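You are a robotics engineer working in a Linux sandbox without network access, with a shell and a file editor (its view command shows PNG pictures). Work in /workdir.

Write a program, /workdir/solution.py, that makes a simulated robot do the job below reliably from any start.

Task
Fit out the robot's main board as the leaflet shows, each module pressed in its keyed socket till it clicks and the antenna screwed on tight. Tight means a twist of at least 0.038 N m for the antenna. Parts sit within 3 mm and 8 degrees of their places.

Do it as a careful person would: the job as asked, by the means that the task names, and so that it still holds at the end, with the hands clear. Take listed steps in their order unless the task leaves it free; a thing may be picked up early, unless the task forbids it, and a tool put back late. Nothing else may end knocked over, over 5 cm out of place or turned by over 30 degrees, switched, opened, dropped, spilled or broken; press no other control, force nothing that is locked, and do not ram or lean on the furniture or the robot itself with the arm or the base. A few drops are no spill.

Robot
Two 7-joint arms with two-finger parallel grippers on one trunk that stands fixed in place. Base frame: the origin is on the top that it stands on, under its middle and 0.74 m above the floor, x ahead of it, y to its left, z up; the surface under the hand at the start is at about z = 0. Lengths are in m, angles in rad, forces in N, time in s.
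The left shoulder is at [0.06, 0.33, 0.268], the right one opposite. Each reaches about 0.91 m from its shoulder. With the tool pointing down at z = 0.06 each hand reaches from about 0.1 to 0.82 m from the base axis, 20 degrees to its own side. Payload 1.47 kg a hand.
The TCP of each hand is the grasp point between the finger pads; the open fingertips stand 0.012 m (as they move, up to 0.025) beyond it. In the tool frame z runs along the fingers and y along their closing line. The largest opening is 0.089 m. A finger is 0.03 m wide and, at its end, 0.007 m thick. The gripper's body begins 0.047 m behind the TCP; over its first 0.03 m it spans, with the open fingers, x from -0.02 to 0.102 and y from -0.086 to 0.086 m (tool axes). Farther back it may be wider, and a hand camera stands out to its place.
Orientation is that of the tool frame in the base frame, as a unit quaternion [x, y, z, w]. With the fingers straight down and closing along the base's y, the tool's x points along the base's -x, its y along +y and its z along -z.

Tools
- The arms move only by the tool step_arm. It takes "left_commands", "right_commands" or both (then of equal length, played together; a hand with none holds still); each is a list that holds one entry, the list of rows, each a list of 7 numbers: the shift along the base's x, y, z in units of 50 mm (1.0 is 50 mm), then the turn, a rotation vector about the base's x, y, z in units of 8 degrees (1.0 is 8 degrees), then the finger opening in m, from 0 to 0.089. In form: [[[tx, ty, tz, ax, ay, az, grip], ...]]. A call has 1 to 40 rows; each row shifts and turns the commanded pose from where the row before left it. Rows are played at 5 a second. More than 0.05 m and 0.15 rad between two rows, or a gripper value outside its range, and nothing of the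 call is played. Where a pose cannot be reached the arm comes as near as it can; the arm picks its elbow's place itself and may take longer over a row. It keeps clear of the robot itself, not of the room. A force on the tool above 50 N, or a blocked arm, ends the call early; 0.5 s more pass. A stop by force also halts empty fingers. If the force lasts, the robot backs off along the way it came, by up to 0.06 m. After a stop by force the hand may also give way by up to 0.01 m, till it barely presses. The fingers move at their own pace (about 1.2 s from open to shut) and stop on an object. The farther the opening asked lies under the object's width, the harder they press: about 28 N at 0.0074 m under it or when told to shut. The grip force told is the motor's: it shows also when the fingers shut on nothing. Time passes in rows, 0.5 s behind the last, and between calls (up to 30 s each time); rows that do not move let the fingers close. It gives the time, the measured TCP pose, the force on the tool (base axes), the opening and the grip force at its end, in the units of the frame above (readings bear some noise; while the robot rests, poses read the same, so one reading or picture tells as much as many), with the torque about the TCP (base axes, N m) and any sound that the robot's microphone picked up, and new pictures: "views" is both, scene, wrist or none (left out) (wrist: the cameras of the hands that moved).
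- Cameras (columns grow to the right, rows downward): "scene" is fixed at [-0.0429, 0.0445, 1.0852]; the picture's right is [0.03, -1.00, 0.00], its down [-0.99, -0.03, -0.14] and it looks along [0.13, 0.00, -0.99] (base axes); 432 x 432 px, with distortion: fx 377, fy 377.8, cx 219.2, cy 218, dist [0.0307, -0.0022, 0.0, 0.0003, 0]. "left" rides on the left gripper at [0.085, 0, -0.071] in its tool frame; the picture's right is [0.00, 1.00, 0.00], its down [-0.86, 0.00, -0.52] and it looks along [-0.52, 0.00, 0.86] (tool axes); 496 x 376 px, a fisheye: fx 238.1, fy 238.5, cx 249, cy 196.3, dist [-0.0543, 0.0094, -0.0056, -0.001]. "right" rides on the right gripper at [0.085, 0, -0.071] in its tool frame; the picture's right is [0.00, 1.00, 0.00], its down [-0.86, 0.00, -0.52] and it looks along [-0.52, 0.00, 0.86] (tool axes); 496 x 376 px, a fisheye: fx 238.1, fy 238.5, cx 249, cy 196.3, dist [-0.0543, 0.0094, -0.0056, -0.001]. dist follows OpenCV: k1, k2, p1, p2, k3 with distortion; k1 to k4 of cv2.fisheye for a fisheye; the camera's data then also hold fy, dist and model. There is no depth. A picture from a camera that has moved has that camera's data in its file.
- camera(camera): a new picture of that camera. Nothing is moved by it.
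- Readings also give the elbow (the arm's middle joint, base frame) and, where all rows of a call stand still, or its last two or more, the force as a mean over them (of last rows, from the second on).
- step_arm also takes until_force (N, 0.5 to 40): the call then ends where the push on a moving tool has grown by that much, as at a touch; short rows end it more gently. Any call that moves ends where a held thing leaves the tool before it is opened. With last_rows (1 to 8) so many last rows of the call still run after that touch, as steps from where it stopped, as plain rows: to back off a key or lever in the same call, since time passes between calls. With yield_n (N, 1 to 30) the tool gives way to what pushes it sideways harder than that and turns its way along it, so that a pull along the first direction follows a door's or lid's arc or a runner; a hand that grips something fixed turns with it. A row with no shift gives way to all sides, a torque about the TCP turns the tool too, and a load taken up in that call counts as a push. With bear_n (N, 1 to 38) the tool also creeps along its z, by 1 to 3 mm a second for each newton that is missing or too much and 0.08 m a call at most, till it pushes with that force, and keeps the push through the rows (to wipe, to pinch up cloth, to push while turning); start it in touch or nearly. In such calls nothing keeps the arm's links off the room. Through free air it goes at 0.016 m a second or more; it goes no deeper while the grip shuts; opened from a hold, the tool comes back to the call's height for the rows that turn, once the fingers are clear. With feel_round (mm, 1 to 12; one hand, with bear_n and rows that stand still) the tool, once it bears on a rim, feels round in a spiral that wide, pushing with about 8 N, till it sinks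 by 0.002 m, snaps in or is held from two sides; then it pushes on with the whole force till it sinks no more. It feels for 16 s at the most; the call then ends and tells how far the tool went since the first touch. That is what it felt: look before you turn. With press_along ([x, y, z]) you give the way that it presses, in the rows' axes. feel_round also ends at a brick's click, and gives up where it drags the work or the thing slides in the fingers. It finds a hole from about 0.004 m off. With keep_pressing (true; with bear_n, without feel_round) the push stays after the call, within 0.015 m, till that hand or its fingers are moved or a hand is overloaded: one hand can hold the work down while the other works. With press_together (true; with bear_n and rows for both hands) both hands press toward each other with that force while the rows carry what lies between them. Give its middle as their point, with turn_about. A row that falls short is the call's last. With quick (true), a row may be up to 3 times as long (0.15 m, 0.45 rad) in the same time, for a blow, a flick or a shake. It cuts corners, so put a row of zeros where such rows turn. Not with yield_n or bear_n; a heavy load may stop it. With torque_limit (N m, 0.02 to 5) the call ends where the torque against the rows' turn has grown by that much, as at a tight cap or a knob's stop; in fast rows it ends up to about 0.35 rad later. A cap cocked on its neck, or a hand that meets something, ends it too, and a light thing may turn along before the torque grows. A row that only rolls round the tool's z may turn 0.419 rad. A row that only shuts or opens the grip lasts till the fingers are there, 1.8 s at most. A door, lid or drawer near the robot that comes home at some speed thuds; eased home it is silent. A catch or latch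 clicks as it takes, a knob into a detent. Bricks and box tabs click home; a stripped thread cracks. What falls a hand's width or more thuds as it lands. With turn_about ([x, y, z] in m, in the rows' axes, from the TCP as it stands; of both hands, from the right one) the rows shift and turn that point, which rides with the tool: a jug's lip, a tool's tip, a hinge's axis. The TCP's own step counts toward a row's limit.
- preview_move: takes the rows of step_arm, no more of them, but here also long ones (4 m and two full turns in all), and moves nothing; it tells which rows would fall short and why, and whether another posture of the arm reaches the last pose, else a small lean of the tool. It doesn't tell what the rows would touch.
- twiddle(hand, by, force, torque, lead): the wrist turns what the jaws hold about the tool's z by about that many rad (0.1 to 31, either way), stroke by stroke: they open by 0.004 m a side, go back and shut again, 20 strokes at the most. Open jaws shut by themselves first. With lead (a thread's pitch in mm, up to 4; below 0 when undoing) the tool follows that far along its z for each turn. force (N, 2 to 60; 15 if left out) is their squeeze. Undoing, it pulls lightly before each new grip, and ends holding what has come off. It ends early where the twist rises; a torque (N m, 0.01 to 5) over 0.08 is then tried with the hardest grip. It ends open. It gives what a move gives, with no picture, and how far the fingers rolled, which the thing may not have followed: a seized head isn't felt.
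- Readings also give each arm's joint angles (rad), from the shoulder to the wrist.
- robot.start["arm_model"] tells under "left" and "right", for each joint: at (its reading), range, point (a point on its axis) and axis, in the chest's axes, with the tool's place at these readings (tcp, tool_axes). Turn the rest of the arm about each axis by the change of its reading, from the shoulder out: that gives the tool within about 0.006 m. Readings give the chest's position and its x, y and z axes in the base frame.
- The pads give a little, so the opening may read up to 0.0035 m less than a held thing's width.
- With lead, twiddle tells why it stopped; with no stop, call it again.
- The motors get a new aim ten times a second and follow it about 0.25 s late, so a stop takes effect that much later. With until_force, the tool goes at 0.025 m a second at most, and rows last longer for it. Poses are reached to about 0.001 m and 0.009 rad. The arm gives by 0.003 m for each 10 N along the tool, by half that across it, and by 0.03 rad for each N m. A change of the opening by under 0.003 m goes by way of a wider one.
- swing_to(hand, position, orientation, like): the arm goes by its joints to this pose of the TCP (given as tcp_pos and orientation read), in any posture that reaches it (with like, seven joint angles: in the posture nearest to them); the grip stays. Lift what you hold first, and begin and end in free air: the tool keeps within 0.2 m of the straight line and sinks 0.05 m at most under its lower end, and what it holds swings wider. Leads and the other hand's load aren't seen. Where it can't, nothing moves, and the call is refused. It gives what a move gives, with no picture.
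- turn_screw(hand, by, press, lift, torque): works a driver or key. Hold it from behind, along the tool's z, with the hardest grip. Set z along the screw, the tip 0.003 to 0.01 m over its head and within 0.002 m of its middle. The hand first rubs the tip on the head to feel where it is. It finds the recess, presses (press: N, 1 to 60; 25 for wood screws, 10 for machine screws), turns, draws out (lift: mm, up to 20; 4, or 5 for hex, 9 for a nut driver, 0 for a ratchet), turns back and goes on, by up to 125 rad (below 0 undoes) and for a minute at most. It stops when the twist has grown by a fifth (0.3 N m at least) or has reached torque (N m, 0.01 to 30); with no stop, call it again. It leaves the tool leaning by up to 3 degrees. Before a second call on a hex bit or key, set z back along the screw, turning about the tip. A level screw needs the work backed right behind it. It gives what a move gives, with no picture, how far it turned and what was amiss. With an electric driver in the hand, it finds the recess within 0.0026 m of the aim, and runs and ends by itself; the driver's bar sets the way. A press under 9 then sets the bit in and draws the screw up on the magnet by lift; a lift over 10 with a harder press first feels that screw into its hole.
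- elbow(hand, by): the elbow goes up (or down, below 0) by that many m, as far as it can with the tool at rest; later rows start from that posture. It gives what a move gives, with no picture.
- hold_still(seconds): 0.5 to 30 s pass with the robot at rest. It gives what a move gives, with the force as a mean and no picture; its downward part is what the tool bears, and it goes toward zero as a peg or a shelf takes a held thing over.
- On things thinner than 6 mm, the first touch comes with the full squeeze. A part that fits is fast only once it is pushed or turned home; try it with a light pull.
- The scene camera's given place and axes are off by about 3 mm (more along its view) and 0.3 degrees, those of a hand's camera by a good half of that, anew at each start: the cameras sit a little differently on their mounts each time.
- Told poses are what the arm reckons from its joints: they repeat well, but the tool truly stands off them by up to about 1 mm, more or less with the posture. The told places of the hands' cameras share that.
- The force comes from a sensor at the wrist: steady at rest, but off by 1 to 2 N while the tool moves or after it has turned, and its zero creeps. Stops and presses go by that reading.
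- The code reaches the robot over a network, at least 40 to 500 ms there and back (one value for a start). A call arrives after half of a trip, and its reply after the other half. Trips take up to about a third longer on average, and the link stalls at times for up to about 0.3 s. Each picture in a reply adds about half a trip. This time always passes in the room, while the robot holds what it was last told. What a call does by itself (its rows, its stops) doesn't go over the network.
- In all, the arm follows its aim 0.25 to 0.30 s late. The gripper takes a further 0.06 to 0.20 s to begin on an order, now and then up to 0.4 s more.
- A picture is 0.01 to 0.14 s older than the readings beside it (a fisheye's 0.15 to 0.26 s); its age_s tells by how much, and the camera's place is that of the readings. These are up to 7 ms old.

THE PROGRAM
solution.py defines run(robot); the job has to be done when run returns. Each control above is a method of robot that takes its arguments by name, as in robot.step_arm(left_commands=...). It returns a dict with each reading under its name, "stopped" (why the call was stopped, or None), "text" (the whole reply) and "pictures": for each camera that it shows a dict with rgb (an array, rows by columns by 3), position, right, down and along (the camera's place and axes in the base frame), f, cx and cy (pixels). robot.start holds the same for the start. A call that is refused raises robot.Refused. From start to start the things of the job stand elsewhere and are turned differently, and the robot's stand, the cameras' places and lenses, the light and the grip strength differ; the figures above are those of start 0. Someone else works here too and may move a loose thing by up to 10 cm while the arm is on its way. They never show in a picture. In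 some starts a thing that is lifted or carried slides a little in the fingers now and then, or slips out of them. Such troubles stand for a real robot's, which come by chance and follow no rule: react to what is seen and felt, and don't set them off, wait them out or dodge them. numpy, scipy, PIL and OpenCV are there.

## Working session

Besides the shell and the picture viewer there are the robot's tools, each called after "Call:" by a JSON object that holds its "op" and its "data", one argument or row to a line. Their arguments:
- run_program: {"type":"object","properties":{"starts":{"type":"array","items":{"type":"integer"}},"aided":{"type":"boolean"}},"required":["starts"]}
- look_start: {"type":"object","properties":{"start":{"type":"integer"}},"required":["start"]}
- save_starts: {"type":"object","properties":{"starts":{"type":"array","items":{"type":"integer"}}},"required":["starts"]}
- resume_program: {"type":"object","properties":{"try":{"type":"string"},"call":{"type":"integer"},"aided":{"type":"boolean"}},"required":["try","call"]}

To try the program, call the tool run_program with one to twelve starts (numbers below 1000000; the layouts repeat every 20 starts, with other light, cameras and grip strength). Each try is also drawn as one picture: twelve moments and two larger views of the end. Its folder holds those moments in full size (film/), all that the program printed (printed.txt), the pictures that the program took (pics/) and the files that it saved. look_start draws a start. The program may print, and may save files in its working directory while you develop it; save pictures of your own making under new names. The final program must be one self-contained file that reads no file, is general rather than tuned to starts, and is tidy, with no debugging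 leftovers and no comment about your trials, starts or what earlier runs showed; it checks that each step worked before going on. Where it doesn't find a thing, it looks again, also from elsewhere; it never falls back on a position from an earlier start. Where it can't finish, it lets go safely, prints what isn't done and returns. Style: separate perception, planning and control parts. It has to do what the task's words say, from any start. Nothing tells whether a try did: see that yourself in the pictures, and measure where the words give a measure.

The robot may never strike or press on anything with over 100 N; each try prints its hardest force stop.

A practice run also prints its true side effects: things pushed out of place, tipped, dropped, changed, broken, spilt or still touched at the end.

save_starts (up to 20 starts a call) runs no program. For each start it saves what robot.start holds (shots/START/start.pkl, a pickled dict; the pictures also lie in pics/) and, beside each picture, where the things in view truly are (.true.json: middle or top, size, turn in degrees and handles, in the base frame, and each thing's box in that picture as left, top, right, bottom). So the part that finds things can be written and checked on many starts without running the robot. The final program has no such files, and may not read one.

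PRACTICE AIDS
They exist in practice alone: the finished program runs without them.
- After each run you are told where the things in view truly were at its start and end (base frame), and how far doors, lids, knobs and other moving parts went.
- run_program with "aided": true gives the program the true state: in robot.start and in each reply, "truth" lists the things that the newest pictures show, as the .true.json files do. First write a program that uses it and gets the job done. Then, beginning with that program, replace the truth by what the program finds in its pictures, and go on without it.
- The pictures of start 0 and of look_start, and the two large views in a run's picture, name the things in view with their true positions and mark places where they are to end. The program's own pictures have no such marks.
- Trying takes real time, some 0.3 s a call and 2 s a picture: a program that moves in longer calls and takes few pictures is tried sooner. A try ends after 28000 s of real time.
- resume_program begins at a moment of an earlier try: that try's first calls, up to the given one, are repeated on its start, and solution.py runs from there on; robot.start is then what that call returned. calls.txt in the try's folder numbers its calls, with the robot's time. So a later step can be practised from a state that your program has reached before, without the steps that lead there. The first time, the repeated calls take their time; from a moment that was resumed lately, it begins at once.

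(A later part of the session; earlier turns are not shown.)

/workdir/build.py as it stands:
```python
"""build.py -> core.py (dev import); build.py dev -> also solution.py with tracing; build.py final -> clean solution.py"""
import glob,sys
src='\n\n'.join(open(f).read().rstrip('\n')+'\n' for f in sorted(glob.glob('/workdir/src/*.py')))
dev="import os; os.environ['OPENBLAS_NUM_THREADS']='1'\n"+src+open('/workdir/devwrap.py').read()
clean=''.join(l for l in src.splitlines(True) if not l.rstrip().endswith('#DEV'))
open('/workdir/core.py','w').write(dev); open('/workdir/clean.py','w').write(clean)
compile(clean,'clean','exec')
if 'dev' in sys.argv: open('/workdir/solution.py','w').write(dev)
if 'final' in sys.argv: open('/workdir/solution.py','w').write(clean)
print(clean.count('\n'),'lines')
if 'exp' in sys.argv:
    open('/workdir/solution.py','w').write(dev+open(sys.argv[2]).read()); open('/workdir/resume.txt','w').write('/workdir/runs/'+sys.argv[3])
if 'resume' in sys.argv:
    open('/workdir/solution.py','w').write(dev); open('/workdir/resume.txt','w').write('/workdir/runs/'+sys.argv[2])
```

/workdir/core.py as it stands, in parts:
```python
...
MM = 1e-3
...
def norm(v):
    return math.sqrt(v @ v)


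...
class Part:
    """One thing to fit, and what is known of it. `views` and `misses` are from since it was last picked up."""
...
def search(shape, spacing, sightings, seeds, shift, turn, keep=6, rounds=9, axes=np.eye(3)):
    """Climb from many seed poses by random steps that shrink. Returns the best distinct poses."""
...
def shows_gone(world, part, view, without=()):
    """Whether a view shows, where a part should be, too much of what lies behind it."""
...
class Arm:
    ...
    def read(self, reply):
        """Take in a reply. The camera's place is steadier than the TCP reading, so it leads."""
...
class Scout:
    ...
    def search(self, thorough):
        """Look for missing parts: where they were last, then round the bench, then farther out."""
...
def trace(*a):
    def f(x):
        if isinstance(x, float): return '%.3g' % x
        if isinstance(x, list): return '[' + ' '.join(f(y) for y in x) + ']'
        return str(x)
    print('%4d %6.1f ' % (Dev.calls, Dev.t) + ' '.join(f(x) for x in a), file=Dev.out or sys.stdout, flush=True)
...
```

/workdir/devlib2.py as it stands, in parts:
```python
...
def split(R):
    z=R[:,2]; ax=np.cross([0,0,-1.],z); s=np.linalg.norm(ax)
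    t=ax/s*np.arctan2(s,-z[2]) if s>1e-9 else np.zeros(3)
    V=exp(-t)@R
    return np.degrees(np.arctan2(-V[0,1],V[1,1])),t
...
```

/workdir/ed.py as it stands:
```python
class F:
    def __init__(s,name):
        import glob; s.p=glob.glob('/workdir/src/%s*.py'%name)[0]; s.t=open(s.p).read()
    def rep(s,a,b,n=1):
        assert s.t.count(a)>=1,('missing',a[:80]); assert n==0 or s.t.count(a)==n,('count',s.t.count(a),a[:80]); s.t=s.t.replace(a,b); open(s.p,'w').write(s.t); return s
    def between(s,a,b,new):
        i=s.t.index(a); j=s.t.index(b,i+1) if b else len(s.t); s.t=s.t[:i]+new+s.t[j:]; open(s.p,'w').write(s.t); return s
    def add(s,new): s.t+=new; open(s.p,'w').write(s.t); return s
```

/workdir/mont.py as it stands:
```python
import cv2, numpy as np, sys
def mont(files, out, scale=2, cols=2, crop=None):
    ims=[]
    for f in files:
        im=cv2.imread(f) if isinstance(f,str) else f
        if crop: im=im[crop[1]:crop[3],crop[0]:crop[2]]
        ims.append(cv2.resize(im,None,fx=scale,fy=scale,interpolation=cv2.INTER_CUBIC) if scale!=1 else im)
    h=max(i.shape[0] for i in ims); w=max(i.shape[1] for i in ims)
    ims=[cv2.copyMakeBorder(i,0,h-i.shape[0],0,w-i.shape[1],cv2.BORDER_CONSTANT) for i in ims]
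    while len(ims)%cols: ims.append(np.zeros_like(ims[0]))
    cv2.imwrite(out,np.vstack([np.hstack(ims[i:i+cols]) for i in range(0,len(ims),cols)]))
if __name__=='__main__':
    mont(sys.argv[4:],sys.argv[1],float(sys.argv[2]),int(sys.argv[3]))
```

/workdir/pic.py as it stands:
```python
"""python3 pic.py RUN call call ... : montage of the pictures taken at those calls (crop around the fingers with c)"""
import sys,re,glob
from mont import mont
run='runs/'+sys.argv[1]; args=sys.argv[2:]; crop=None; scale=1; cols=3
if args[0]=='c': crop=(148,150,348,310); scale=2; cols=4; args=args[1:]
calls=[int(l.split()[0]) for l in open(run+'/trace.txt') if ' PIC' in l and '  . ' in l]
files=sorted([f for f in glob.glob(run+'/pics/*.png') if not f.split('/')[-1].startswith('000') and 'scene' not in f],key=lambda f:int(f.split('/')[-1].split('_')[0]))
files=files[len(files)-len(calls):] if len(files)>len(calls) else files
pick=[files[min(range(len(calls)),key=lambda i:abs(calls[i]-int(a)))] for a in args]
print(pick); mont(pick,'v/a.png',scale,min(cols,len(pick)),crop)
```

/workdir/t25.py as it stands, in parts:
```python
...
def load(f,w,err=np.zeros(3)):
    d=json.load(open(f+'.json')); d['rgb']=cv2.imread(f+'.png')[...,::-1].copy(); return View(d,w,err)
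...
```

Call:
{"op": "run_program", "data": {
  "starts": [108,109,110,111,112,113,114,115,116,122],
  "aided": true
}}

```text
start 108: the program ran to its end; ended at 1038 s after 365 calls; force stops 0; side effects: none; picture: runs/044_start108/film.png
truly, at the start (base frame, m): gyro module middle [0.175, 0.147, 0.008], turned 36.0 degrees; processor board middle [0.447, -0.2, 0.013], turned 92.0 degrees; fuse middle [0.308, 0.381, 0.018], turned 4.0 degrees; fuse middle [0.182, 0.062, 0.014], turned -166.0 degrees; relay middle [0.156, -0.245, 0.014], turned 30.0 degrees; capacitor middle [0.17, -0.051, 0.023], turned -65.0 degrees; capacitor middle [0.576, -0.203, 0.023], turned -65.0 degrees; driver card middle [0.241, 0.313, 0.023], turned -98.0 degrees; driver card middle [0.427, 0.19, 0.021], turned 178.0 degrees; driver card middle [0.435, 0.317, 0.006], turned 46.0 degrees; driver card middle [0.427, 0.367, 0.008], turned 0.0 degrees; radio module middle [0.106, -0.158, 0.013], turned 77.0 degrees; antenna middle [0.302, -0.249, 0.038], turned -90.0 degrees; leaflet middle [0.6, 0.114, 0.133], turned -79.0 degrees
truly, at the end (base frame, m): processor board middle [0.334, 0.05, 0.04], turned -90.0 degrees; fuse middle [0.27, 0.086, 0.04], turned 90.0 degrees; fuse middle [0.27, 0.05, 0.042], turned -90.0 degrees; relay middle [0.272, 0.014, 0.041], turned -90.0 degrees; capacitor middle [0.394, 0.074, 0.05], turned -88.0 degrees; capacitor middle [0.394, 0.026, 0.05], turned -90.0 degrees; driver card middle [0.305, 0.114, 0.047], turned -90.0 degrees; driver card middle [0.355, 0.114, 0.047], turned -90.0 degrees; driver card middle [0.355, -0.014, 0.047], turned -90.0 degrees; driver card middle [0.305, -0.014, 0.047], turned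 -90.0 degrees; radio module middle [0.342, 0.05, 0.06], turned -92.0 degrees; antenna middle [0.342, 0.05, 0.095], turned -178.0 degrees
The gyro module is in its place.
The processor board is in its place.
Setback: something nearby has moved.
The relay is in its place.
The fuse is in its place.
The fuse is in its place.
The capacitor is in its place.
Setback: the capacitor does not go into its socket.
The capacitor is in its place.
The driver card is in its place.
The driver card is in its place.
The driver card is in its place.
The driver card is in its place.
Setback: the radio module has slid in the fingers.
The radio module is in its place.
The antenna is in its place.
The main board is fitted out.
sim 1038 real 1245 cpu 103 calls 365

start 109: the program ran to its end; ended at 785 s after 275 calls; force stops 0; side effects: none; picture: runs/044_start109/film.png
truly, at the start (base frame, m): gyro module middle [0.393, -0.079, 0.008], turned 95.0 degrees; processor board middle [0.504, -0.228, 0.013], turned 95.0 degrees; fuse middle [0.091, 0.189, 0.014], turned -119.0 degrees; fuse middle [0.461, 0.206, 0.014], turned -135.0 degrees; relay middle [0.253, -0.098, 0.018], turned -95.0 degrees; capacitor middle [0.164, -0.107, 0.023], turned -83.0 degrees; capacitor middle [0.183, 0.034, 0.023], turned -39.0 degrees; driver card middle [0.523, 0.341, 0.021], turned 15.0 degrees; driver card middle [0.467, 0.098, 0.021], turned -172.0 degrees; driver card middle [0.195, 0.126, 0.021], turned 102.0 degrees; driver card middle [0.129, 0.139, 0.021], turned 35.0 degrees; radio module middle [0.479, -0.026, 0.013], turned -85.0 degrees; antenna middle [0.302, -0.249, 0.038], turned -90.0 degrees; leaflet middle [0.636, 0.063, 0.133], turned -98.0 degrees
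truly, at the end (base frame, m): processor board middle [0.334, 0.05, 0.04], turned -90.0 degrees; fuse middle [0.27, 0.05, 0.04], turned -90.0 degrees; fuse middle [0.27, 0.086, 0.04], turned -90.0 degrees; relay middle [0.272, 0.014, 0.041], turned -90.0 degrees; capacitor middle [0.394, 0.026, 0.05], turned -89.0 degrees; capacitor middle [0.394, 0.074, 0.05], turned -89.0 degrees; driver card middle [0.305, -0.014, 0.047], turned -90.0 degrees; driver card middle [0.355, -0.013, 0.048], turned -90.0 degrees; driver card middle [0.355, 0.116, 0.048], turned -90.0 degrees; driver card middle [0.305, 0.113, 0.048], turned -90.0 degrees; radio module middle [0.342, 0.05, 0.06], turned -93.0 degrees; antenna middle [0.342, 0.051, 0.095], turned -15.0 degrees
The gyro module is in its place.
The processor board is in its place.
The relay is in its place.
The fuse is in its place.
The fuse is in its place.
The capacitor is in its place.
The capacitor is in its place.
The driver card is in its place.
The driver card is in its place.
The driver card is in its place.
The driver card is in its place.
The radio module is in its place.
The antenna is in its place.
The main board is fitted out.
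sim 785 real 1005 cpu 72 calls 275

start 110: the program ran to its end; ended at 1064 s after 367 calls; force stops 0; side effects: none; picture: runs/044_start110/film.png
truly, at the start (base frame, m): gyro module middle [0.359, -0.192, 0.012], turned 150.0 degrees; processor board middle [0.206, -0.171, 0.014], turned -1.0 degrees; fuse middle [0.401, 0.229, 0.004], turned -100.0 degrees; fuse middle [0.253, 0.339, 0.004], turned 16.0 degrees; relay middle [0.287, -0.166, 0.014], turned 134.0 degrees; capacitor middle [0.438, -0.381, 0.023], turned 25.0 degrees; capacitor middle [0.397, -0.284, 0.023], turned 176.0 degrees; driver card middle [0.186, 0.173, 0.023], turned -68.0 degrees; driver card middle [0.195, 0.084, 0.021], turned -172.0 degrees; driver card middle [0.084, -0.027, 0.021], turned 157.0 degrees; driver card middle [0.099, 0.074, 0.021], turned 46.0 degrees; radio module middle [0.234, -0.397, 0.013], turned -150.0 degrees; antenna middle [0.252, -0.349, 0.038], turned -90.0 degrees; leaflet middle [0.574, -0.085, 0.133], turned -97.0 degrees
truly, at the end (base frame, m): processor board middle [0.284, -0.05, 0.04], turned -90.0 degrees; fuse middle [0.22, -0.05, 0.04], turned -91.0 degrees; fuse middle [0.22, -0.014, 0.041], turned -90.0 degrees; relay middle [0.222, -0.086, 0.041], turned -91.0 degrees; capacitor middle [0.344, -0.074, 0.05], turned -90.0 degrees; capacitor middle [0.344, -0.026, 0.05], turned -90.0 degrees; driver card middle [0.255, -0.114, 0.048], turned -89.0 degrees; driver card middle [0.255, 0.014, 0.047], turned -90.0 degrees; driver card middle [0.305, 0.014, 0.047], turned -90.0 degrees; driver card middle [0.305, -0.114, 0.048], turned -90.0 degrees; radio module middle [0.292, -0.05, 0.06], turned -92.0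 degrees; antenna middle [0.292, -0.05, 0.094], turned -98.0 degrees
The gyro module is in its place.
The processor board is in its place.
The relay is in its place.
The fuse is in its place.
The fuse is in its place.
The capacitor is in its place.
The capacitor is in its place.
The driver card is in its place.
Setback: something nearby has moved.
The driver card is in its place.
The driver card is in its place.
The driver card is in its place.
The radio module is in its place.
The antenna is in its place.
The main board is fitted out.
sim 1064 real 1221 cpu 87 calls 367

start 111: the program ran to its end; ended at 930 s after 329 calls; force stops 0; side effects: none; picture: runs/044_start111/film.png
truly, at the start (base frame, m): gyro module middle [0.359, 0.066, 0.008], turned -54.0 degrees; processor board middle [0.422, -0.263, 0.015], turned -90.0 degrees; fuse middle [0.485, -0.075, 0.014], turned 85.0 degrees; fuse middle [0.476, 0.104, 0.014], turned 179.0 degrees; relay middle [0.268, -0.465, 0.014], turned -129.0 degrees; capacitor middle [0.132, -0.216, 0.023], turned 94.0 degrees; capacitor middle [0.316, -0.166, 0.016], turned 0.0 degrees; driver card middle [0.093, 0.219, 0.021], turned -125.0 degrees; driver card middle [0.438, 0.314, 0.021], turned -81.0 degrees; driver card middle [0.142, 0.208, 0.021], turned 169.0 degrees; driver card middle [0.46, 0.158, 0.021], turned 154.0 degrees; radio module middle [0.479, -0.347, 0.013], turned -64.0 degrees; antenna middle [0.302, -0.349, 0.038], turned -90.0 degrees; leaflet middle [0.628, -0.038, 0.133], turned -97.0 degrees
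truly, at the end (base frame, m): processor board middle [0.334, -0.05, 0.04], turned -90.0 degrees; fuse middle [0.27, -0.05, 0.04], turned -90.0 degrees; fuse middle [0.27, -0.014, 0.04], turned 90.0 degrees; relay middle [0.272, -0.086, 0.041], turned -90.0 degrees; capacitor middle [0.394, -0.026, 0.05], turned -91.0 degrees; capacitor middle [0.394, -0.074, 0.05], turned -89.0 degrees; driver card middle [0.354, -0.114, 0.048], turned -89.0 degrees; driver card middle [0.305, -0.114, 0.047], turned -90.0 degrees; driver card middle [0.305, 0.015, 0.048], turned -90.0 degrees; driver card middle [0.355, 0.015, 0.048], turned -90.0 degrees; radio module middle [0.342, -0.05, 0.06], turned -93.0 degrees; antenna middle [0.342, -0.05, 0.094], turned 12.0 degrees
The gyro module is in its place.
The processor board is in its place.
The relay is in its place.
The fuse is in its place.
The fuse is in its place.
The capacitor is in its place.
Setback: something nearby has moved.
The capacitor is in its place.
The driver card is in its place.
The driver card is in its place.
The driver card is in its place.
The driver card is in its place.
The radio module is in its place.
The antenna is in its place.
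The main board is fitted out.
sim 930 real 1155 cpu 124 calls 329

start 112: the program ran to its end; ended at 833 s after 285 calls; force stops 0; side effects: none; picture: runs/044_start112/film.png
truly, at the start (base frame, m): gyro module middle [0.379, -0.189, 0.012], turned -52.0 degrees; processor board middle [0.159, -0.429, 0.013], turned -68.0 degrees; fuse middle [0.192, 0.075, 0.014], turned 5.0 degrees; fuse middle [0.2, 0.013, 0.014], turned -160.0 degrees; relay middle [0.499, -0.188, 0.014], turned -4.0 degrees; capacitor middle [0.539, -0.373, 0.023], turned -116.0 degrees; capacitor middle [0.2, -0.254, 0.023], turned -102.0 degrees; driver card middle [0.291, 0.072, 0.021], turned -115.0 degrees; driver card middle [0.154, 0.147, 0.021], turned -119.0 degrees; driver card middle [0.448, 0.067, 0.021], turned 29.0 degrees; driver card middle [0.352, 0.327, 0.021], turned 50.0 degrees; radio module middle [0.152, -0.089, 0.013], turned 100.0 degrees; antenna middle [0.302, -0.349, 0.038], turned -90.0 degrees; leaflet middle [0.599, 0.056, 0.133], turned -86.0 degrees
truly, at the end (base frame, m): processor board middle [0.334, -0.05, 0.04], turned -90.0 degrees; fuse middle [0.27, -0.014, 0.04], turned 90.0 degrees; fuse middle [0.27, -0.05, 0.04], turned 90.0 degrees; relay middle [0.272, -0.086, 0.041], turned -90.0 degrees; capacitor middle [0.394, -0.074, 0.05], turned -89.0 degrees; capacitor middle [0.394, -0.026, 0.05], turned -89.0 degrees; driver card middle [0.305, 0.015, 0.048], turned -90.0 degrees; driver card middle [0.354, -0.114, 0.048], turned -89.0 degrees; driver card middle [0.355, 0.016, 0.048], turned -90.0 degrees; driver card middle [0.305, -0.113, 0.048], turned -90.0 degrees; radio module middle [0.342, -0.05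, 0.06], turned -93.0 degrees; antenna middle [0.342, -0.05, 0.094], turned -28.0 degrees
The gyro module is in its place.
The processor board is in its place.
The relay is in its place.
The fuse is in its place.
The fuse is in its place.
The capacitor is in its place.
The capacitor is in its place.
The driver card is in its place.
The driver card is in its place.
The driver card is in its place.
The driver card is in its place.
The radio module is in its place.
The antenna is in its place.
The main board is fitted out.
sim 833 real 1072 cpu 87 calls 285

start 113: the program ran to its end; ended at 1238 s after 465 calls; force stops 0; side effects: none; picture: runs/044_start113/film.png
truly, at the start (base frame, m): gyro module middle [0.404, 0.054, 0.008], turned -106.0 degrees; processor board middle [0.476, -0.358, 0.013], turned 2.0 degrees; fuse middle [0.074, 0.11, 0.014], turned -1.0 degrees; fuse middle [0.408, 0.221, 0.014], turned 26.0 degrees; relay middle [0.097, -0.422, 0.014], turned 65.0 degrees; capacitor middle [0.28, -0.459, 0.023], turned -31.0 degrees; capacitor middle [0.153, -0.361, 0.012], turned 81.0 degrees; driver card middle [0.148, 0.136, 0.021], turned -43.0 degrees; driver card middle [0.42, 0.001, 0.021], turned 3.0 degrees; driver card middle [0.403, -0.076, 0.021], turned 44.0 degrees; driver card middle [0.313, 0.025, 0.008], turned 90.0 degrees; radio module middle [0.408, -0.305, 0.013], turned 163.0 degrees; antenna middle [0.252, -0.399, 0.038], turned -90.0 degrees; leaflet middle [0.574, -0.069, 0.133], turned -100.0 degrees
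truly, at the end (base frame, m): processor board middle [0.284, -0.1, 0.04], turned -90.0 degrees; relay middle [0.222, -0.136, 0.041], turned -90.0 degrees; capacitor middle [0.344, -0.076, 0.05], turned -89.0 degrees; capacitor middle [0.344, -0.124, 0.05], turned -88.0 degrees; driver card middle [0.305, -0.163, 0.048], turned -90.0 degrees; driver card middle [0.255, -0.164, 0.047], turned -90.0 degrees; driver card middle [0.305, -0.037, 0.048], turned -91.0 degrees; driver card middle [0.256, -0.035, 0.048], turned -90.0 degrees; radio module middle [0.292, -0.1, 0.06], turned -92.0 degrees; antenna middle [0.292, -0.1, 0.094], turned -98.0 degrees
The gyro module is in its place.
The processor board is in its place.
Setback: the relay has slipped out of the fingers.
Setback: the relay has slipped out of the fingers.
The relay is in its place.
The fuse is in its place.
The fuse is in its place.
The capacitor is in its place.
The capacitor is in its place.
The driver card is in its place.
The driver card is in its place.
The driver card is in its place.
The driver card is in its place.
The radio module is in its place.
The antenna is in its place.
The main board is fitted out.
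sim 1238 real 1469 cpu 116 calls 465

start 114: the program ran to its end; ended at 1497 s after 543 calls; force stops 0; side effects: none; picture: runs/044_start114/film.png
truly, at the start (base frame, m): gyro module middle [0.195, 0.366, 0.008], turned -176.0 degrees; processor board middle [0.132, -0.223, 0.013], turned -95.0 degrees; fuse middle [0.234, 0.477, 0.005], turned 51.0 degrees; fuse middle [0.205, 0.255, 0.014], turned 3.0 degrees; relay middle [0.314, 0.022, 0.013], turned -172.0 degrees; capacitor middle [0.217, -0.005, 0.012], turned 76.0 degrees; capacitor middle [0.211, -0.154, 0.012], turned 83.0 degrees; driver card middle [0.437, 0.43, 0.006], turned 128.0 degrees; driver card middle [0.267, 0.268, 0.021], turned 105.0 degrees; driver card middle [0.462, 0.274, 0.021], turned 175.0 degrees; driver card middle [0.195, 0.496, 0.021], turned -39.0 degrees; radio module middle [0.452, 0.054, 0.013], turned 113.0 degrees; antenna middle [0.302, -0.149, 0.038], turned -90.0 degrees; leaflet middle [0.628, 0.099, 0.133], turned -104.0 degrees
truly, at the end (base frame, m): processor board middle [0.334, 0.15, 0.04], turned -90.0 degrees; fuse middle [0.27, 0.186, 0.041], turned -89.0 degrees; fuse middle [0.27, 0.15, 0.04], turned 90.0 degrees; relay middle [0.272, 0.114, 0.041], turned -92.0 degrees; capacitor middle [0.394, 0.126, 0.05], turned -91.0 degrees; capacitor middle [0.394, 0.174, 0.05], turned -89.0 degrees; driver card middle [0.306, 0.087, 0.048], turned -90.0 degrees; driver card middle [0.355, 0.213, 0.048], turned -90.0 degrees; driver card middle [0.305, 0.213, 0.047], turned -89.0 degrees; driver card middle [0.355, 0.086, 0.047], turned -90.0 degrees; radio module middle [0.342, 0.15, 0.06], turned -93.0 degrees; antenna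 middle [0.341, 0.15, 0.095], turned -118.0 degrees
The gyro module is in its place.
The processor board is in its place.
The relay is in its place.
The fuse is in its place.
The fuse is in its place.
The capacitor is in its place.
The capacitor is in its place.
The driver card is in its place.
The driver card is in its place.
Setback: the driver card is not as it was seen before.
Setback: the driver card is not as it was seen before.
Setback: the driver card is not as it was seen before.
Setback: the driver card is not as it was seen before.
Setback: the driver card is not as it was seen before.
Setback: the driver card is not as it was seen before.
The driver card is in its place.
Setback: the driver card has slipped out of the fingers.
The driver card is in its place.
The radio module is in its place.
The antenna is in its place.
The main board is fitted out.
sim 1497 real 1739 cpu 142 calls 543

start 115: the program ran to its end; ended at 796 s after 286 calls; force stops 0; side effects: none; picture: runs/044_start115/film.png
truly, at the start (base frame, m): gyro module middle [0.381, 0.17, 0.008], turned 35.0 degrees; processor board middle [0.38, -0.489, 0.013], turned -84.0 degrees; fuse middle [0.337, 0.296, 0.014], turned -19.0 degrees; fuse middle [0.278, 0.284, 0.014], turned 81.0 degrees; relay middle [0.376, -0.221, 0.014], turned 57.0 degrees; capacitor middle [0.442, -0.281, 0.023], turned 120.0 degrees; capacitor middle [0.381, 0.037, 0.023], turned -134.0 degrees; driver card middle [0.192, 0.039, 0.023], turned -90.0 degrees; driver card middle [0.261, 0.038, 0.025], turned 103.0 degrees; driver card middle [0.347, 0.25, 0.023], turned -16.0 degrees; driver card middle [0.12, -0.106, 0.021], turned -82.0 degrees; radio module middle [0.187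, -0.416, 0.013], turned -75.0 degrees; antenna middle [0.252, -0.399, 0.038], turned -90.0 degrees; leaflet middle [0.537, -0.017, 0.133], turned -93.0 degrees
truly, at the end (base frame, m): processor board middle [0.284, -0.1, 0.04], turned -90.0 degrees; fuse middle [0.22, -0.064, 0.04], turned -90.0 degrees; fuse middle [0.22, -0.1, 0.04], turned 90.0 degrees; relay middle [0.222, -0.136, 0.041], turned -91.0 degrees; capacitor middle [0.344, -0.124, 0.05], turned -88.0 degrees; capacitor middle [0.344, -0.076, 0.05], turned -89.0 degrees; driver card middle [0.305, -0.164, 0.047], turned -90.0 degrees; driver card middle [0.255, -0.036, 0.047], turned -90.0 degrees; driver card middle [0.255, -0.165, 0.047], turned -90.0 degrees; driver card middle [0.305, -0.035, 0.047], turned -90.0 degrees; radio module middle [0.292, -0.1, 0.06], turned -92.0 degrees; antenna middle [0.292, -0.1, 0.094], turned -143.0 degrees
The gyro module is in its place.
Setback: the processor board has slid in the fingers.
The processor board is in its place.
The relay is in its place.
The fuse is in its place.
The fuse is in its place.
The capacitor is in its place.
The capacitor is in its place.
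The driver card is in its place.
The driver card is in its place.
The driver card is in its place.
The driver card is in its place.
The radio module is in its place.
The antenna is in its place.
The main board is fitted out.
sim 796 real 1009 cpu 78 calls 286

start 116: the program ran to its end; ended at 1389 s after 528 calls; force stops 0; side effects: none; picture: runs/044_start116/film.png
truly, at the start (base frame, m): gyro module middle [0.324, 0.164, 0.008], turned 120.0 degrees; processor board middle [0.043, -0.583, 0.013], turned -39.0 degrees; fuse middle [-0.04, -0.124, 0.014], turned -30.0 degrees; fuse middle [0.326, -0.137, 0.014], turned -11.0 degrees; relay middle [0.127, -0.49, 0.011], turned -31.0 degrees; capacitor middle [0.137, -0.392, 0.014], turned 58.0 degrees; capacitor middle [0.339, -0.628, 0.023], turned -164.0 degrees; driver card middle [0.154, -0.125, 0.008], turned 90.0 degrees; driver card middle [0.357, -0.08, 0.021], turned 134.0 degrees; driver card middle [0.456, -0.036, 0.021], turned -109.0 degrees; driver card middle [0.21, -0.372, 0.008], turned 90.0 degrees; radio module middle [0.311, -0.63, 0.011], turned 0.0 degrees; antenna middle [0.202, -0.549, 0.038], turned -90.0 degrees; leaflet middle [0.505, -0.296, 0.133], turned -92.0 degrees
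truly, at the end (base frame, m): processor board middle [0.234, -0.25, 0.04], turned -90.0 degrees; fuse middle [0.17, -0.214, 0.04], turned -91.0 degrees; fuse middle [0.17, -0.25, 0.04], turned -90.0 degrees; relay middle [0.172, -0.286, 0.041], turned -91.0 degrees; capacitor middle [0.294, -0.274, 0.05], turned -90.0 degrees; capacitor middle [0.294, -0.226, 0.05], turned -90.0 degrees; driver card middle [0.255, -0.314, 0.048], turned -90.0 degrees; driver card middle [0.255, -0.187, 0.048], turned -90.0 degrees; driver card middle [0.205, -0.186, 0.047], turned -90.0 degrees; driver card middle [0.205, -0.314, 0.047], turned -91.0 degrees; radio module middle [0.242, -0.25, 0.06], turned -93.0 degrees; antenna middle [0.243, -0.25, 0.095], turned 46.0 degrees
The gyro module is in its place.
The processor board is in its place.
The relay is in its place.
The fuse is in its place.
The fuse is in its place.
The capacitor is in its place.
The capacitor is in its place.
The driver card is in its place.
The driver card is in its place.
The driver card is in its place.
Setback: the right arm was stopped on its way (out of reach).
The driver card is in its place.
The radio module is in its place.
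The antenna is in its place.
The main board is fitted out.
sim 1389 real 1702 cpu 165 calls 528

start 122: the program ran to its end; ended at 1539 s after 565 calls; force stops 0; side effects: none; picture: runs/044_start122/film.png
truly, at the start (base frame, m): gyro module middle [0.016, 0.108, 0.008], turned 66.0 degrees; processor board middle [0.324, -0.277, 0.015], turned 178.0 degrees; fuse middle [0.109, 0.19, 0.004], turned -97.0 degrees; fuse middle [0.168, 0.112, 0.014], turned 154.0 degrees; relay middle [0.173, -0.406, 0.014], turned -113.0 degrees; capacitor middle [0.026, -0.248, 0.023], turned -25.0 degrees; capacitor middle [0.354, -0.128, 0.023], turned -73.0 degrees; driver card middle [0.228, 0.12, 0.011], turned 84.0 degrees; driver card middle [0.352, 0.355, 0.021], turned 170.0 degrees; driver card middle [0.084, 0.005, 0.021], turned 37.0 degrees; driver card middle [0.081, 0.166, 0.021], turned -136.0 degrees; radio module middle [0.218, -0.413, 0.013], turned -167.0 degrees; antenna middle [0.202, -0.299, 0.038], turned -90.0 degrees; leaflet middle [0.495, 0.014, 0.133], turned -91.0 degrees
truly, at the end (base frame, m): processor board middle [0.234, 0.0, 0.04], turned -90.0 degrees; fuse middle [0.17, 0.035, 0.041], turned 90.0 degrees; fuse middle [0.17, 0.0, 0.041], turned -89.0 degrees; relay middle [0.172, -0.036, 0.041], turned -90.0 degrees; capacitor middle [0.294, -0.024, 0.05], turned -89.0 degrees; capacitor middle [0.294, 0.024, 0.05], turned -89.0 degrees; driver card middle [0.204, 0.064, 0.048], turned -90.0 degrees; driver card middle [0.205, -0.064, 0.047], turned -89.0 degrees; driver card middle [0.254, 0.064, 0.048], turned -89.0 degrees; driver card middle [0.255, -0.063, 0.048], turned -91.0 degrees; radio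 module middle [0.242, 0.0, 0.06], turned -92.0 degrees; antenna middle [0.241, 0.0, 0.095], turned -97.0 degrees
Setback: the gyro module is not as it was seen before.
The gyro module is in its place.
The processor board is in its place.
The relay is in its place.
The fuse is in its place.
Setback: the fuse has slipped out of the fingers.
Setback: the fuse has slipped out of the fingers.
The fuse is in its place.
The capacitor is in its place.
The capacitor is in its place.
The driver card is in its place.
The driver card is in its place.
Setback: the driver card has slid in the fingers.
The driver card is in its place.
The driver card is in its place.
The radio module is in its place.
The antenna is in its place.
The main board is fitted out.
sim 1539 real 1908 cpu 179 calls 565
```

```bash
cd /workdir; for d in runs/044_*; do echo -n "${d:14} "; grep -h "touched post\| post \[\| antenna \[" $d/trace.txt | sed -E 's/^ *[0-9]+ +[0-9.]+ //; s/(post \[\([^)]*\)).*/\1/; s/ F \[.*//' | tr '\n' ' '; grep -c "feel_round': [234]}" $d/trace.txt | tr '\n' ' '; echo; done | cut -c1-170; f=$(ls runs/044_start113/pics/*.true.json | sort -t/ -k4 -n | tail -1); python3 -c "
import json,sys
d=json.load(open('$f')); d=d if isinstance(d,list) else list(d.values())[0]
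print([(t['name'],t['centre'],t['yaw']) for t in d if t['name']=='fuse'])"; grep -B6 "SETBACK the driver card is not" runs/044_start114/trace.txt | grep "PICK\|sight\|SETB\|examine" | cut -c1-190 | head -14
```

```text
108 touched post at [-3.3647  1.3431  6.5724] post [(3.75, [1.1, -0.8, 0.0]) antenna [-1.4338  1.0255  1.7822] 15 
109 touched post at [3.0271 0.1696 7.0464] post [(3.79, [0.4, -0.2, 0.0]) antenna [0.638  1.8238 1.0284] 13 
110 touched post at [-2.0133 -3.1217  6.6028] post [(4.31, [-0.5, -0.7, 0.0]) antenna [-0.6918 -0.4649  1.9502] 13 
111 touched post at [ 4.0085 -0.5695  4.9921] post [(3.86, [0.7, -0.5, 0.1]) antenna [ 1.031  -3.2949  1.6894] 13 
112 touched post at [ 4.087  -0.6442  5.3935] post [(3.46, [0.1, 0.2, -0.1]) antenna [1.5593 0.7024 1.8216] 14 
113 touched post at [ 3.573 -0.06   6.043] post [(3.75, [0.0, -0.6, -0.0]) antenna [-0.9215  1.112   2.0178] 13 
114 touched post at [ 1.156  -1.8577  6.333 ] post [(3.82, [-0.1, -0.2, 0.1]) antenna [-0.116   0.3695  2.7076] 14 
115 touched post at [-0.7346 -2.3099  6.0689] post [(3.6, [-0.0, 0.4, -0.2]) antenna [0.1386 0.6844 1.9573] 12 
116 touched post at [-0.1601 -2.9282  6.5782] post [(3.36, [0.2, 0.9, -0.1]) antenna [-0.9337  0.0997  2.2721] 13 
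122 touched post at [3.0777 2.0861 6.3421] post [(3.26, [0.6, 0.7, -0.1]) antenna [-0.8236 -0.0107  2.3237] 12 
 357  950.8 sight driver card False (mm -0.6 0.4 -0.1 deg -0.0 0.0 0.0) at 0.195 0.496 0.021 tilt 0 TRUE-EST(-0.1 0.1 -0.2 tilt 0 yaw 0.6)
 358  954.4 sight driver card True (mm -0.0 -0.2 0.0 deg 0.0 -0.0 0.0) at 0.195 0.496 0.021 tilt 0 TRUE-EST(-0.1 0.3 -0.3 tilt 0 yaw 0.6)
 359  956.5 SETBACK the driver card is not as it was seen before
 365  966.9 sight driver card False (mm 0.0 -0.6 -0.3 deg -0.0 0.0 -0.1) at 0.194 0.495 0.020 tilt 0 TRUE-EST(0.6 0.8 1.2 tilt 0 yaw 0.7)
 366  970.4 sight driver card True (mm -0.2 0.1 0.1 deg -0.0 0.0 -0.0) at 0.194 0.495 0.020 tilt 0 TRUE-EST(0.8 0.8 1.0 tilt 0 yaw 0.7)
 367  972.6 SETBACK the driver card is not as it was seen before
 373  983.1 sight driver card False (mm 0.6 -0.2 0.0 deg -0.0 0.0 0.4) at 0.195 0.495 0.020 tilt 0 TRUE-EST(0.4 0.8 1.0 tilt 0 yaw 0.7)
 374  986.8 sight driver card True (mm -0.2 0.0 0.1 deg 0.0 -0.0 -0.1) at 0.194 0.495 0.020 tilt 0 TRUE-EST(0.7 0.7 0.9 tilt 0 yaw 0.8)
 375  989.0 SETBACK the driver card is not as it was seen before
 381  999.5 sight driver card False (mm 0.3 -0.5 0.0 deg -0.0 0.0 0.1) at 0.195 0.496 0.020 tilt 0 TRUE-EST(0.4 0.5 0.9 tilt 0 yaw 0.5)
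 382 1003.1 sight driver card True (mm -0.2 -0.2 0.3 deg 0.0 -0.0 -0.2) at 0.194 0.495 0.020 tilt 0 TRUE-EST(0.6 0.7 0.6 tilt 0 yaw 0.7)
 383 1005.3 SETBACK the driver card is not as it was seen before
 389 1016.9 sight driver card False (mm -0.5 -0.1 0.1 deg 0.0 -0.0 -0.0) at 0.195 0.496 0.021 tilt 0 TRUE-EST(-0.2 0.2 -0.4 tilt 0 yaw 0.6)
 390 1020.5 sight driver card True (mm -0.1 -0.0 -0.1 deg 0.0 -0.0 0.1) at 0.195 0.496 0.021 tilt 0 TRUE-EST(-0.1 0.2 -0.3 tilt 0 yaw 0.5)ls: cannot access 'runs/044_start113/pics/*.true.json': No such file or directory
Traceback (most recent call last):
  File "<string>", line 3, in <module>
    d=json.load(open('')); d=d if isinstance(d,list) else list(d.values())[0]
                ~~~~^^^^
FileNotFoundError: [Errno 2] No such file or directory: ''
```

```bash
cd /workdir; grep -h "bare" runs/044_start114/trace.txt | awk '$1>355 && $1<410' | cut -c1-100 | head -8; echo; cat runs/04*/trace.txt runs/03[68]*/trace.txt | grep -B1 " sight .* True " | grep bare | sed -E 's/.*bare //' | tr '\n' ';'; python3 pic.py 044_start114 c 357 358 >/dev/null; cp v/a.png v/b.png; L=$(ls runs/044_start113/pics/*.png | sort -t/ -k4 -n | tail -1); python3 -c "
from mont import mont
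mont(['v/b.png','$L'],'v/a.png',1,2)"
```

```text
 357  950.8       bare driver card share 0.25 of 1725, gain 1.9
 358  954.4       bare driver card share 0.32 of 2311, gain 1.4
 363  962.5       bare driver card share 0.15 of 2807, gain 2.4
 365  966.9       bare driver card share 0.17 of 1737, gain 2.1
 366  970.4       bare driver card share 0.31 of 2313, gain 1.4
 371  978.6       bare driver card share 0.15 of 2866, gain 2.3
 373  983.1       bare driver card share 0.25 of 1726, gain 1.9
 374  986.8       bare driver card share 0.30 of 2317, gain 1.5

driver card share 0.32 of 2311, gain 1.4;driver card share 0.31 of 2313, gain 1.4;driver card share 0.30 of 2317, gain 1.5;driver card share 0.29 of 2286, gain 1.6;driver card share 0.31 of 2315, gain 1.3;driver card share 0.27 of 2320, gain 1.6;gyro module share 1.00 of 946, gain -6.1;fuse share 1.00 of 1930, gain -6.0;processor board share 0.86 of 6601, gain -4.6;
```

View /workdir/v/a.png

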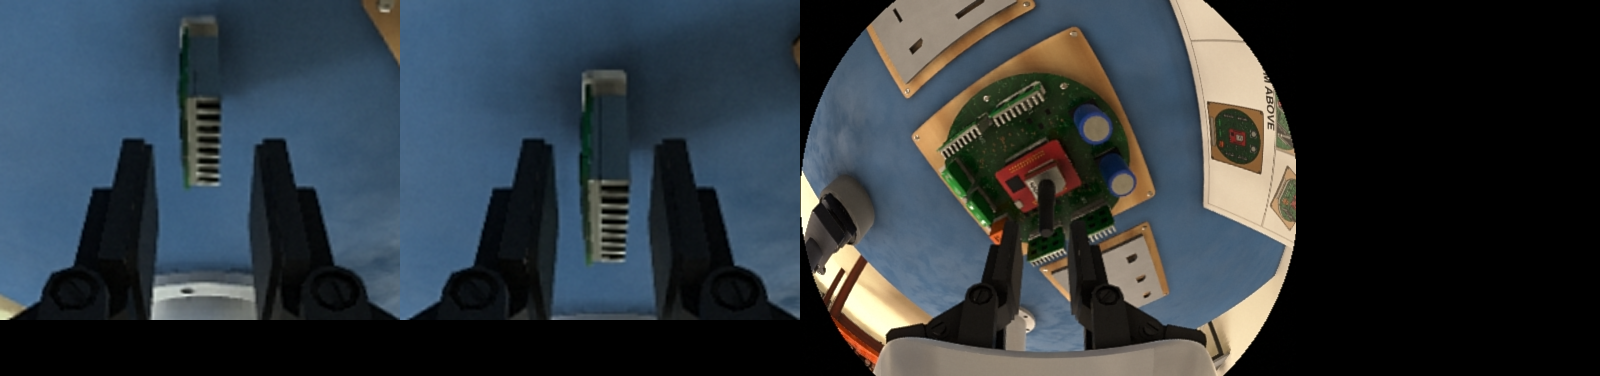

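```bash
cd /workdir; python3 - <<'E'
from ed import F
F('00').rep("from dataclasses import dataclass, field","from dataclasses import dataclass, field, replace")
F('36').rep('''    """Whether a view shows, where a part should be, too much of what lies behind it."""''','''    """Whether a view shows, where a part should be, too much of what lies behind it.
    Bare metal may mirror the mat, so it takes more after each false alarm."""''').rep("return bare.sum() > 0.22 * len(pixels) + 60","return bare.sum() > min(0.22 + 0.15 * part.false_alarms, 0.6) * len(pixels) + 60")
F('80').rep("shows_gone(self.world, Part(part.kind, pose), arm.view, [part])","shows_gone(self.world, replace(part, pose=pose), arm.view, [part])").rep("norm(off[:2]) < 4.5 * MM","norm(off[:2]) < 5.5 * MM")
F('78').rep("shows_gone(world, Part(part.kind, fit.pose), view, [part])","shows_gone(world, replace(part, pose=fit.pose), view, [part])")
E
python3 build.py; python3 unused.py; cat > slips.py <<'E'
import glob,re
for f in sorted(glob.glob('runs/0[34]*/trace.txt')):
    L=open(f).read().split('\n')
    for i,l in enumerate(L):
        m=re.search(r'SETBACK the (.*) has slipped',l)
        if m:
            n=m[1]; t=float(l.split()[1]); pk=[x for x in L[:i] if 'PICK '+n in x]
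            if not pk: continue
            j=L.index(pk[-1]); dr=[x for x in L[j:i] if 'DROP' in x]; close=[x for x in L[j:i] if ' sight ' in x]
            ex=[x for x in L[i:] if 'examine '+n in x][:1]
            print(f[5:-10],n[:6],'ax',re.search(r'axis (\d)',pk[-1])[1],'dt %.0f'%(t-float(close[-1].split()[1])) if close else '', 'seat' if dr and 'seat None' not in dr[-1] else 'mat' if dr else 'lift',re.search(r'at (\S+ \S+ \S+ tilt \d+)',ex[0])[1] if ex else None)
E
python3 slips.py | awk '!s[$0]++' | cut -c1-90
```

```text
2835 lines
once: ['__add__', '__call__', '__matmul__', 'numpy', 'run']
attr never loaded: []
undefined: set()
long: []
030_start5 relay ax 1 dt 11 seat 0.142 -0.090 0.009 tilt 90
030_start5 capaci ax 0 dt 10 seat 0.236 -0.224 0.023 tilt 93
030_start5 radio  ax 0 dt 8 seat 0.234 -0.400 0.012 tilt 143
033_start1 radio  ax 1 dt 6 mat 0.502 -0.378 0.011 tilt 92
033_start13 fuse ax 1 dt 6 seat 0.458 0.201 0.013 tilt 0
036_start13 proces ax 0 dt 10 seat 0.407 -0.482 0.013 tilt 0
036_start13 proces ax 0 dt 8 seat 0.482 -0.399 0.014 tilt 180
036_start13 relay ax 0 dt 6 seat 0.356 -0.587 0.011 tilt 90
036_start14 fuse ax 1 dt 4 lift 0.205 0.239 0.003 tilt 90
036_start17 gyro m ax 2 dt 12 mat None
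036_start2 proces ax 0 dt 8 seat 0.371 -0.311 0.013 tilt 180
038_start19 relay ax 0 dt 12 seat 0.286 -0.201 0.019 tilt 86
038_start34 capaci ax 0 dt 10 seat 0.303 -0.022 0.023 tilt 95
038_start36 driver ax 1 dt 4 lift 0.455 -0.036 0.020 tilt 0
038_start36 driver ax 2 dt 17 mat 0.279 0.177 0.005 tilt 90
040_start14 fuse ax 2 dt 7 mat 0.212 0.305 0.003 tilt 90
040_start14 fuse ax 2 dt 10 mat 0.368 -0.214 0.004 tilt 90
040_start14 fuse ax 2 dt 9 mat 0.469 -0.270 0.013 tilt 180
044_start113 relay ax 0 dt 6 seat 0.420 -0.499 0.014 tilt 0
044_start113 relay ax 0 dt 12 seat 0.292 -0.221 0.013 tilt 80
044_start114 driver ax 0 dt 8 seat 0.491 0.465 0.005 tilt 90
044_start122 fuse ax 1 dt 10 mat 0.278 0.576 0.004 tilt 90
044_start122 fuse ax 0 dt 8 mat 0.383 0.530 0.004 tilt 90
```

```bash
cd /workdir && ls && python3 build.py final && python3 unused.py && wc -l solution.py && grep -n -i -E "dev|trace|truth|debug" solution.py | head -20
```

```text
__pycache__
build.py
camlib.py
clean.py
collect.py
core.py
devlib.py
devlib2.py
devtruth.py
devwrap.py
ds.py
e0.py
e1.py
e2.py
e3.py
e4.py
e5.py
ed.py
err102.pkl
f1.pkl
f2.pkl
final_v1.py
fitall.py
fitall.sh
held0.pkl
held1.pkl
lp.py
mem.log
mont.py
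o1.txt
o2.txt
pic.py
pics
probe.npy
probe2.pkl
probe3.pkl
reg.py
reg.sh
resume.txt
runs
samples.py
samples0.pkl
scanviews.py
shots
slips.py
solution.py
src
src_bak_1535
start0
t.py
t1.py
t10.py
t11.py
t12.py
t13.py
t14.py
t15.py
t16.py
t17.py
t18.py
t19.py
t2.py
t20.py
t21.py
t22.py
t23.py
t24.py
t25.py
t26.py
t27.py
t28.py
t29.py
t3.py
t30.py
t4.py
t5.py
t6.py
t7.py
t8.py
t9.py
t_ik.py
tex.py
tr.sh
train.py
unused.py
v
w0.pkl
w1.pkl
w2.pkl
w3.pkl
w4.pkl
w5.pkl
w6.pkl
w7.pkl
2835 lines
once: ['__add__', '__call__', '__matmul__', 'numpy', 'run']
attr never loaded: []
undefined: set()
long: []
2835 solution.py
52:    angle = math.atan2(norm(sine), (np.trace(R) - 1) / 2)
```

```bash
cd /workdir && cp solution.py final_v2.py && python3 -c "import solution; print('ok')"
```

```text
ok
```

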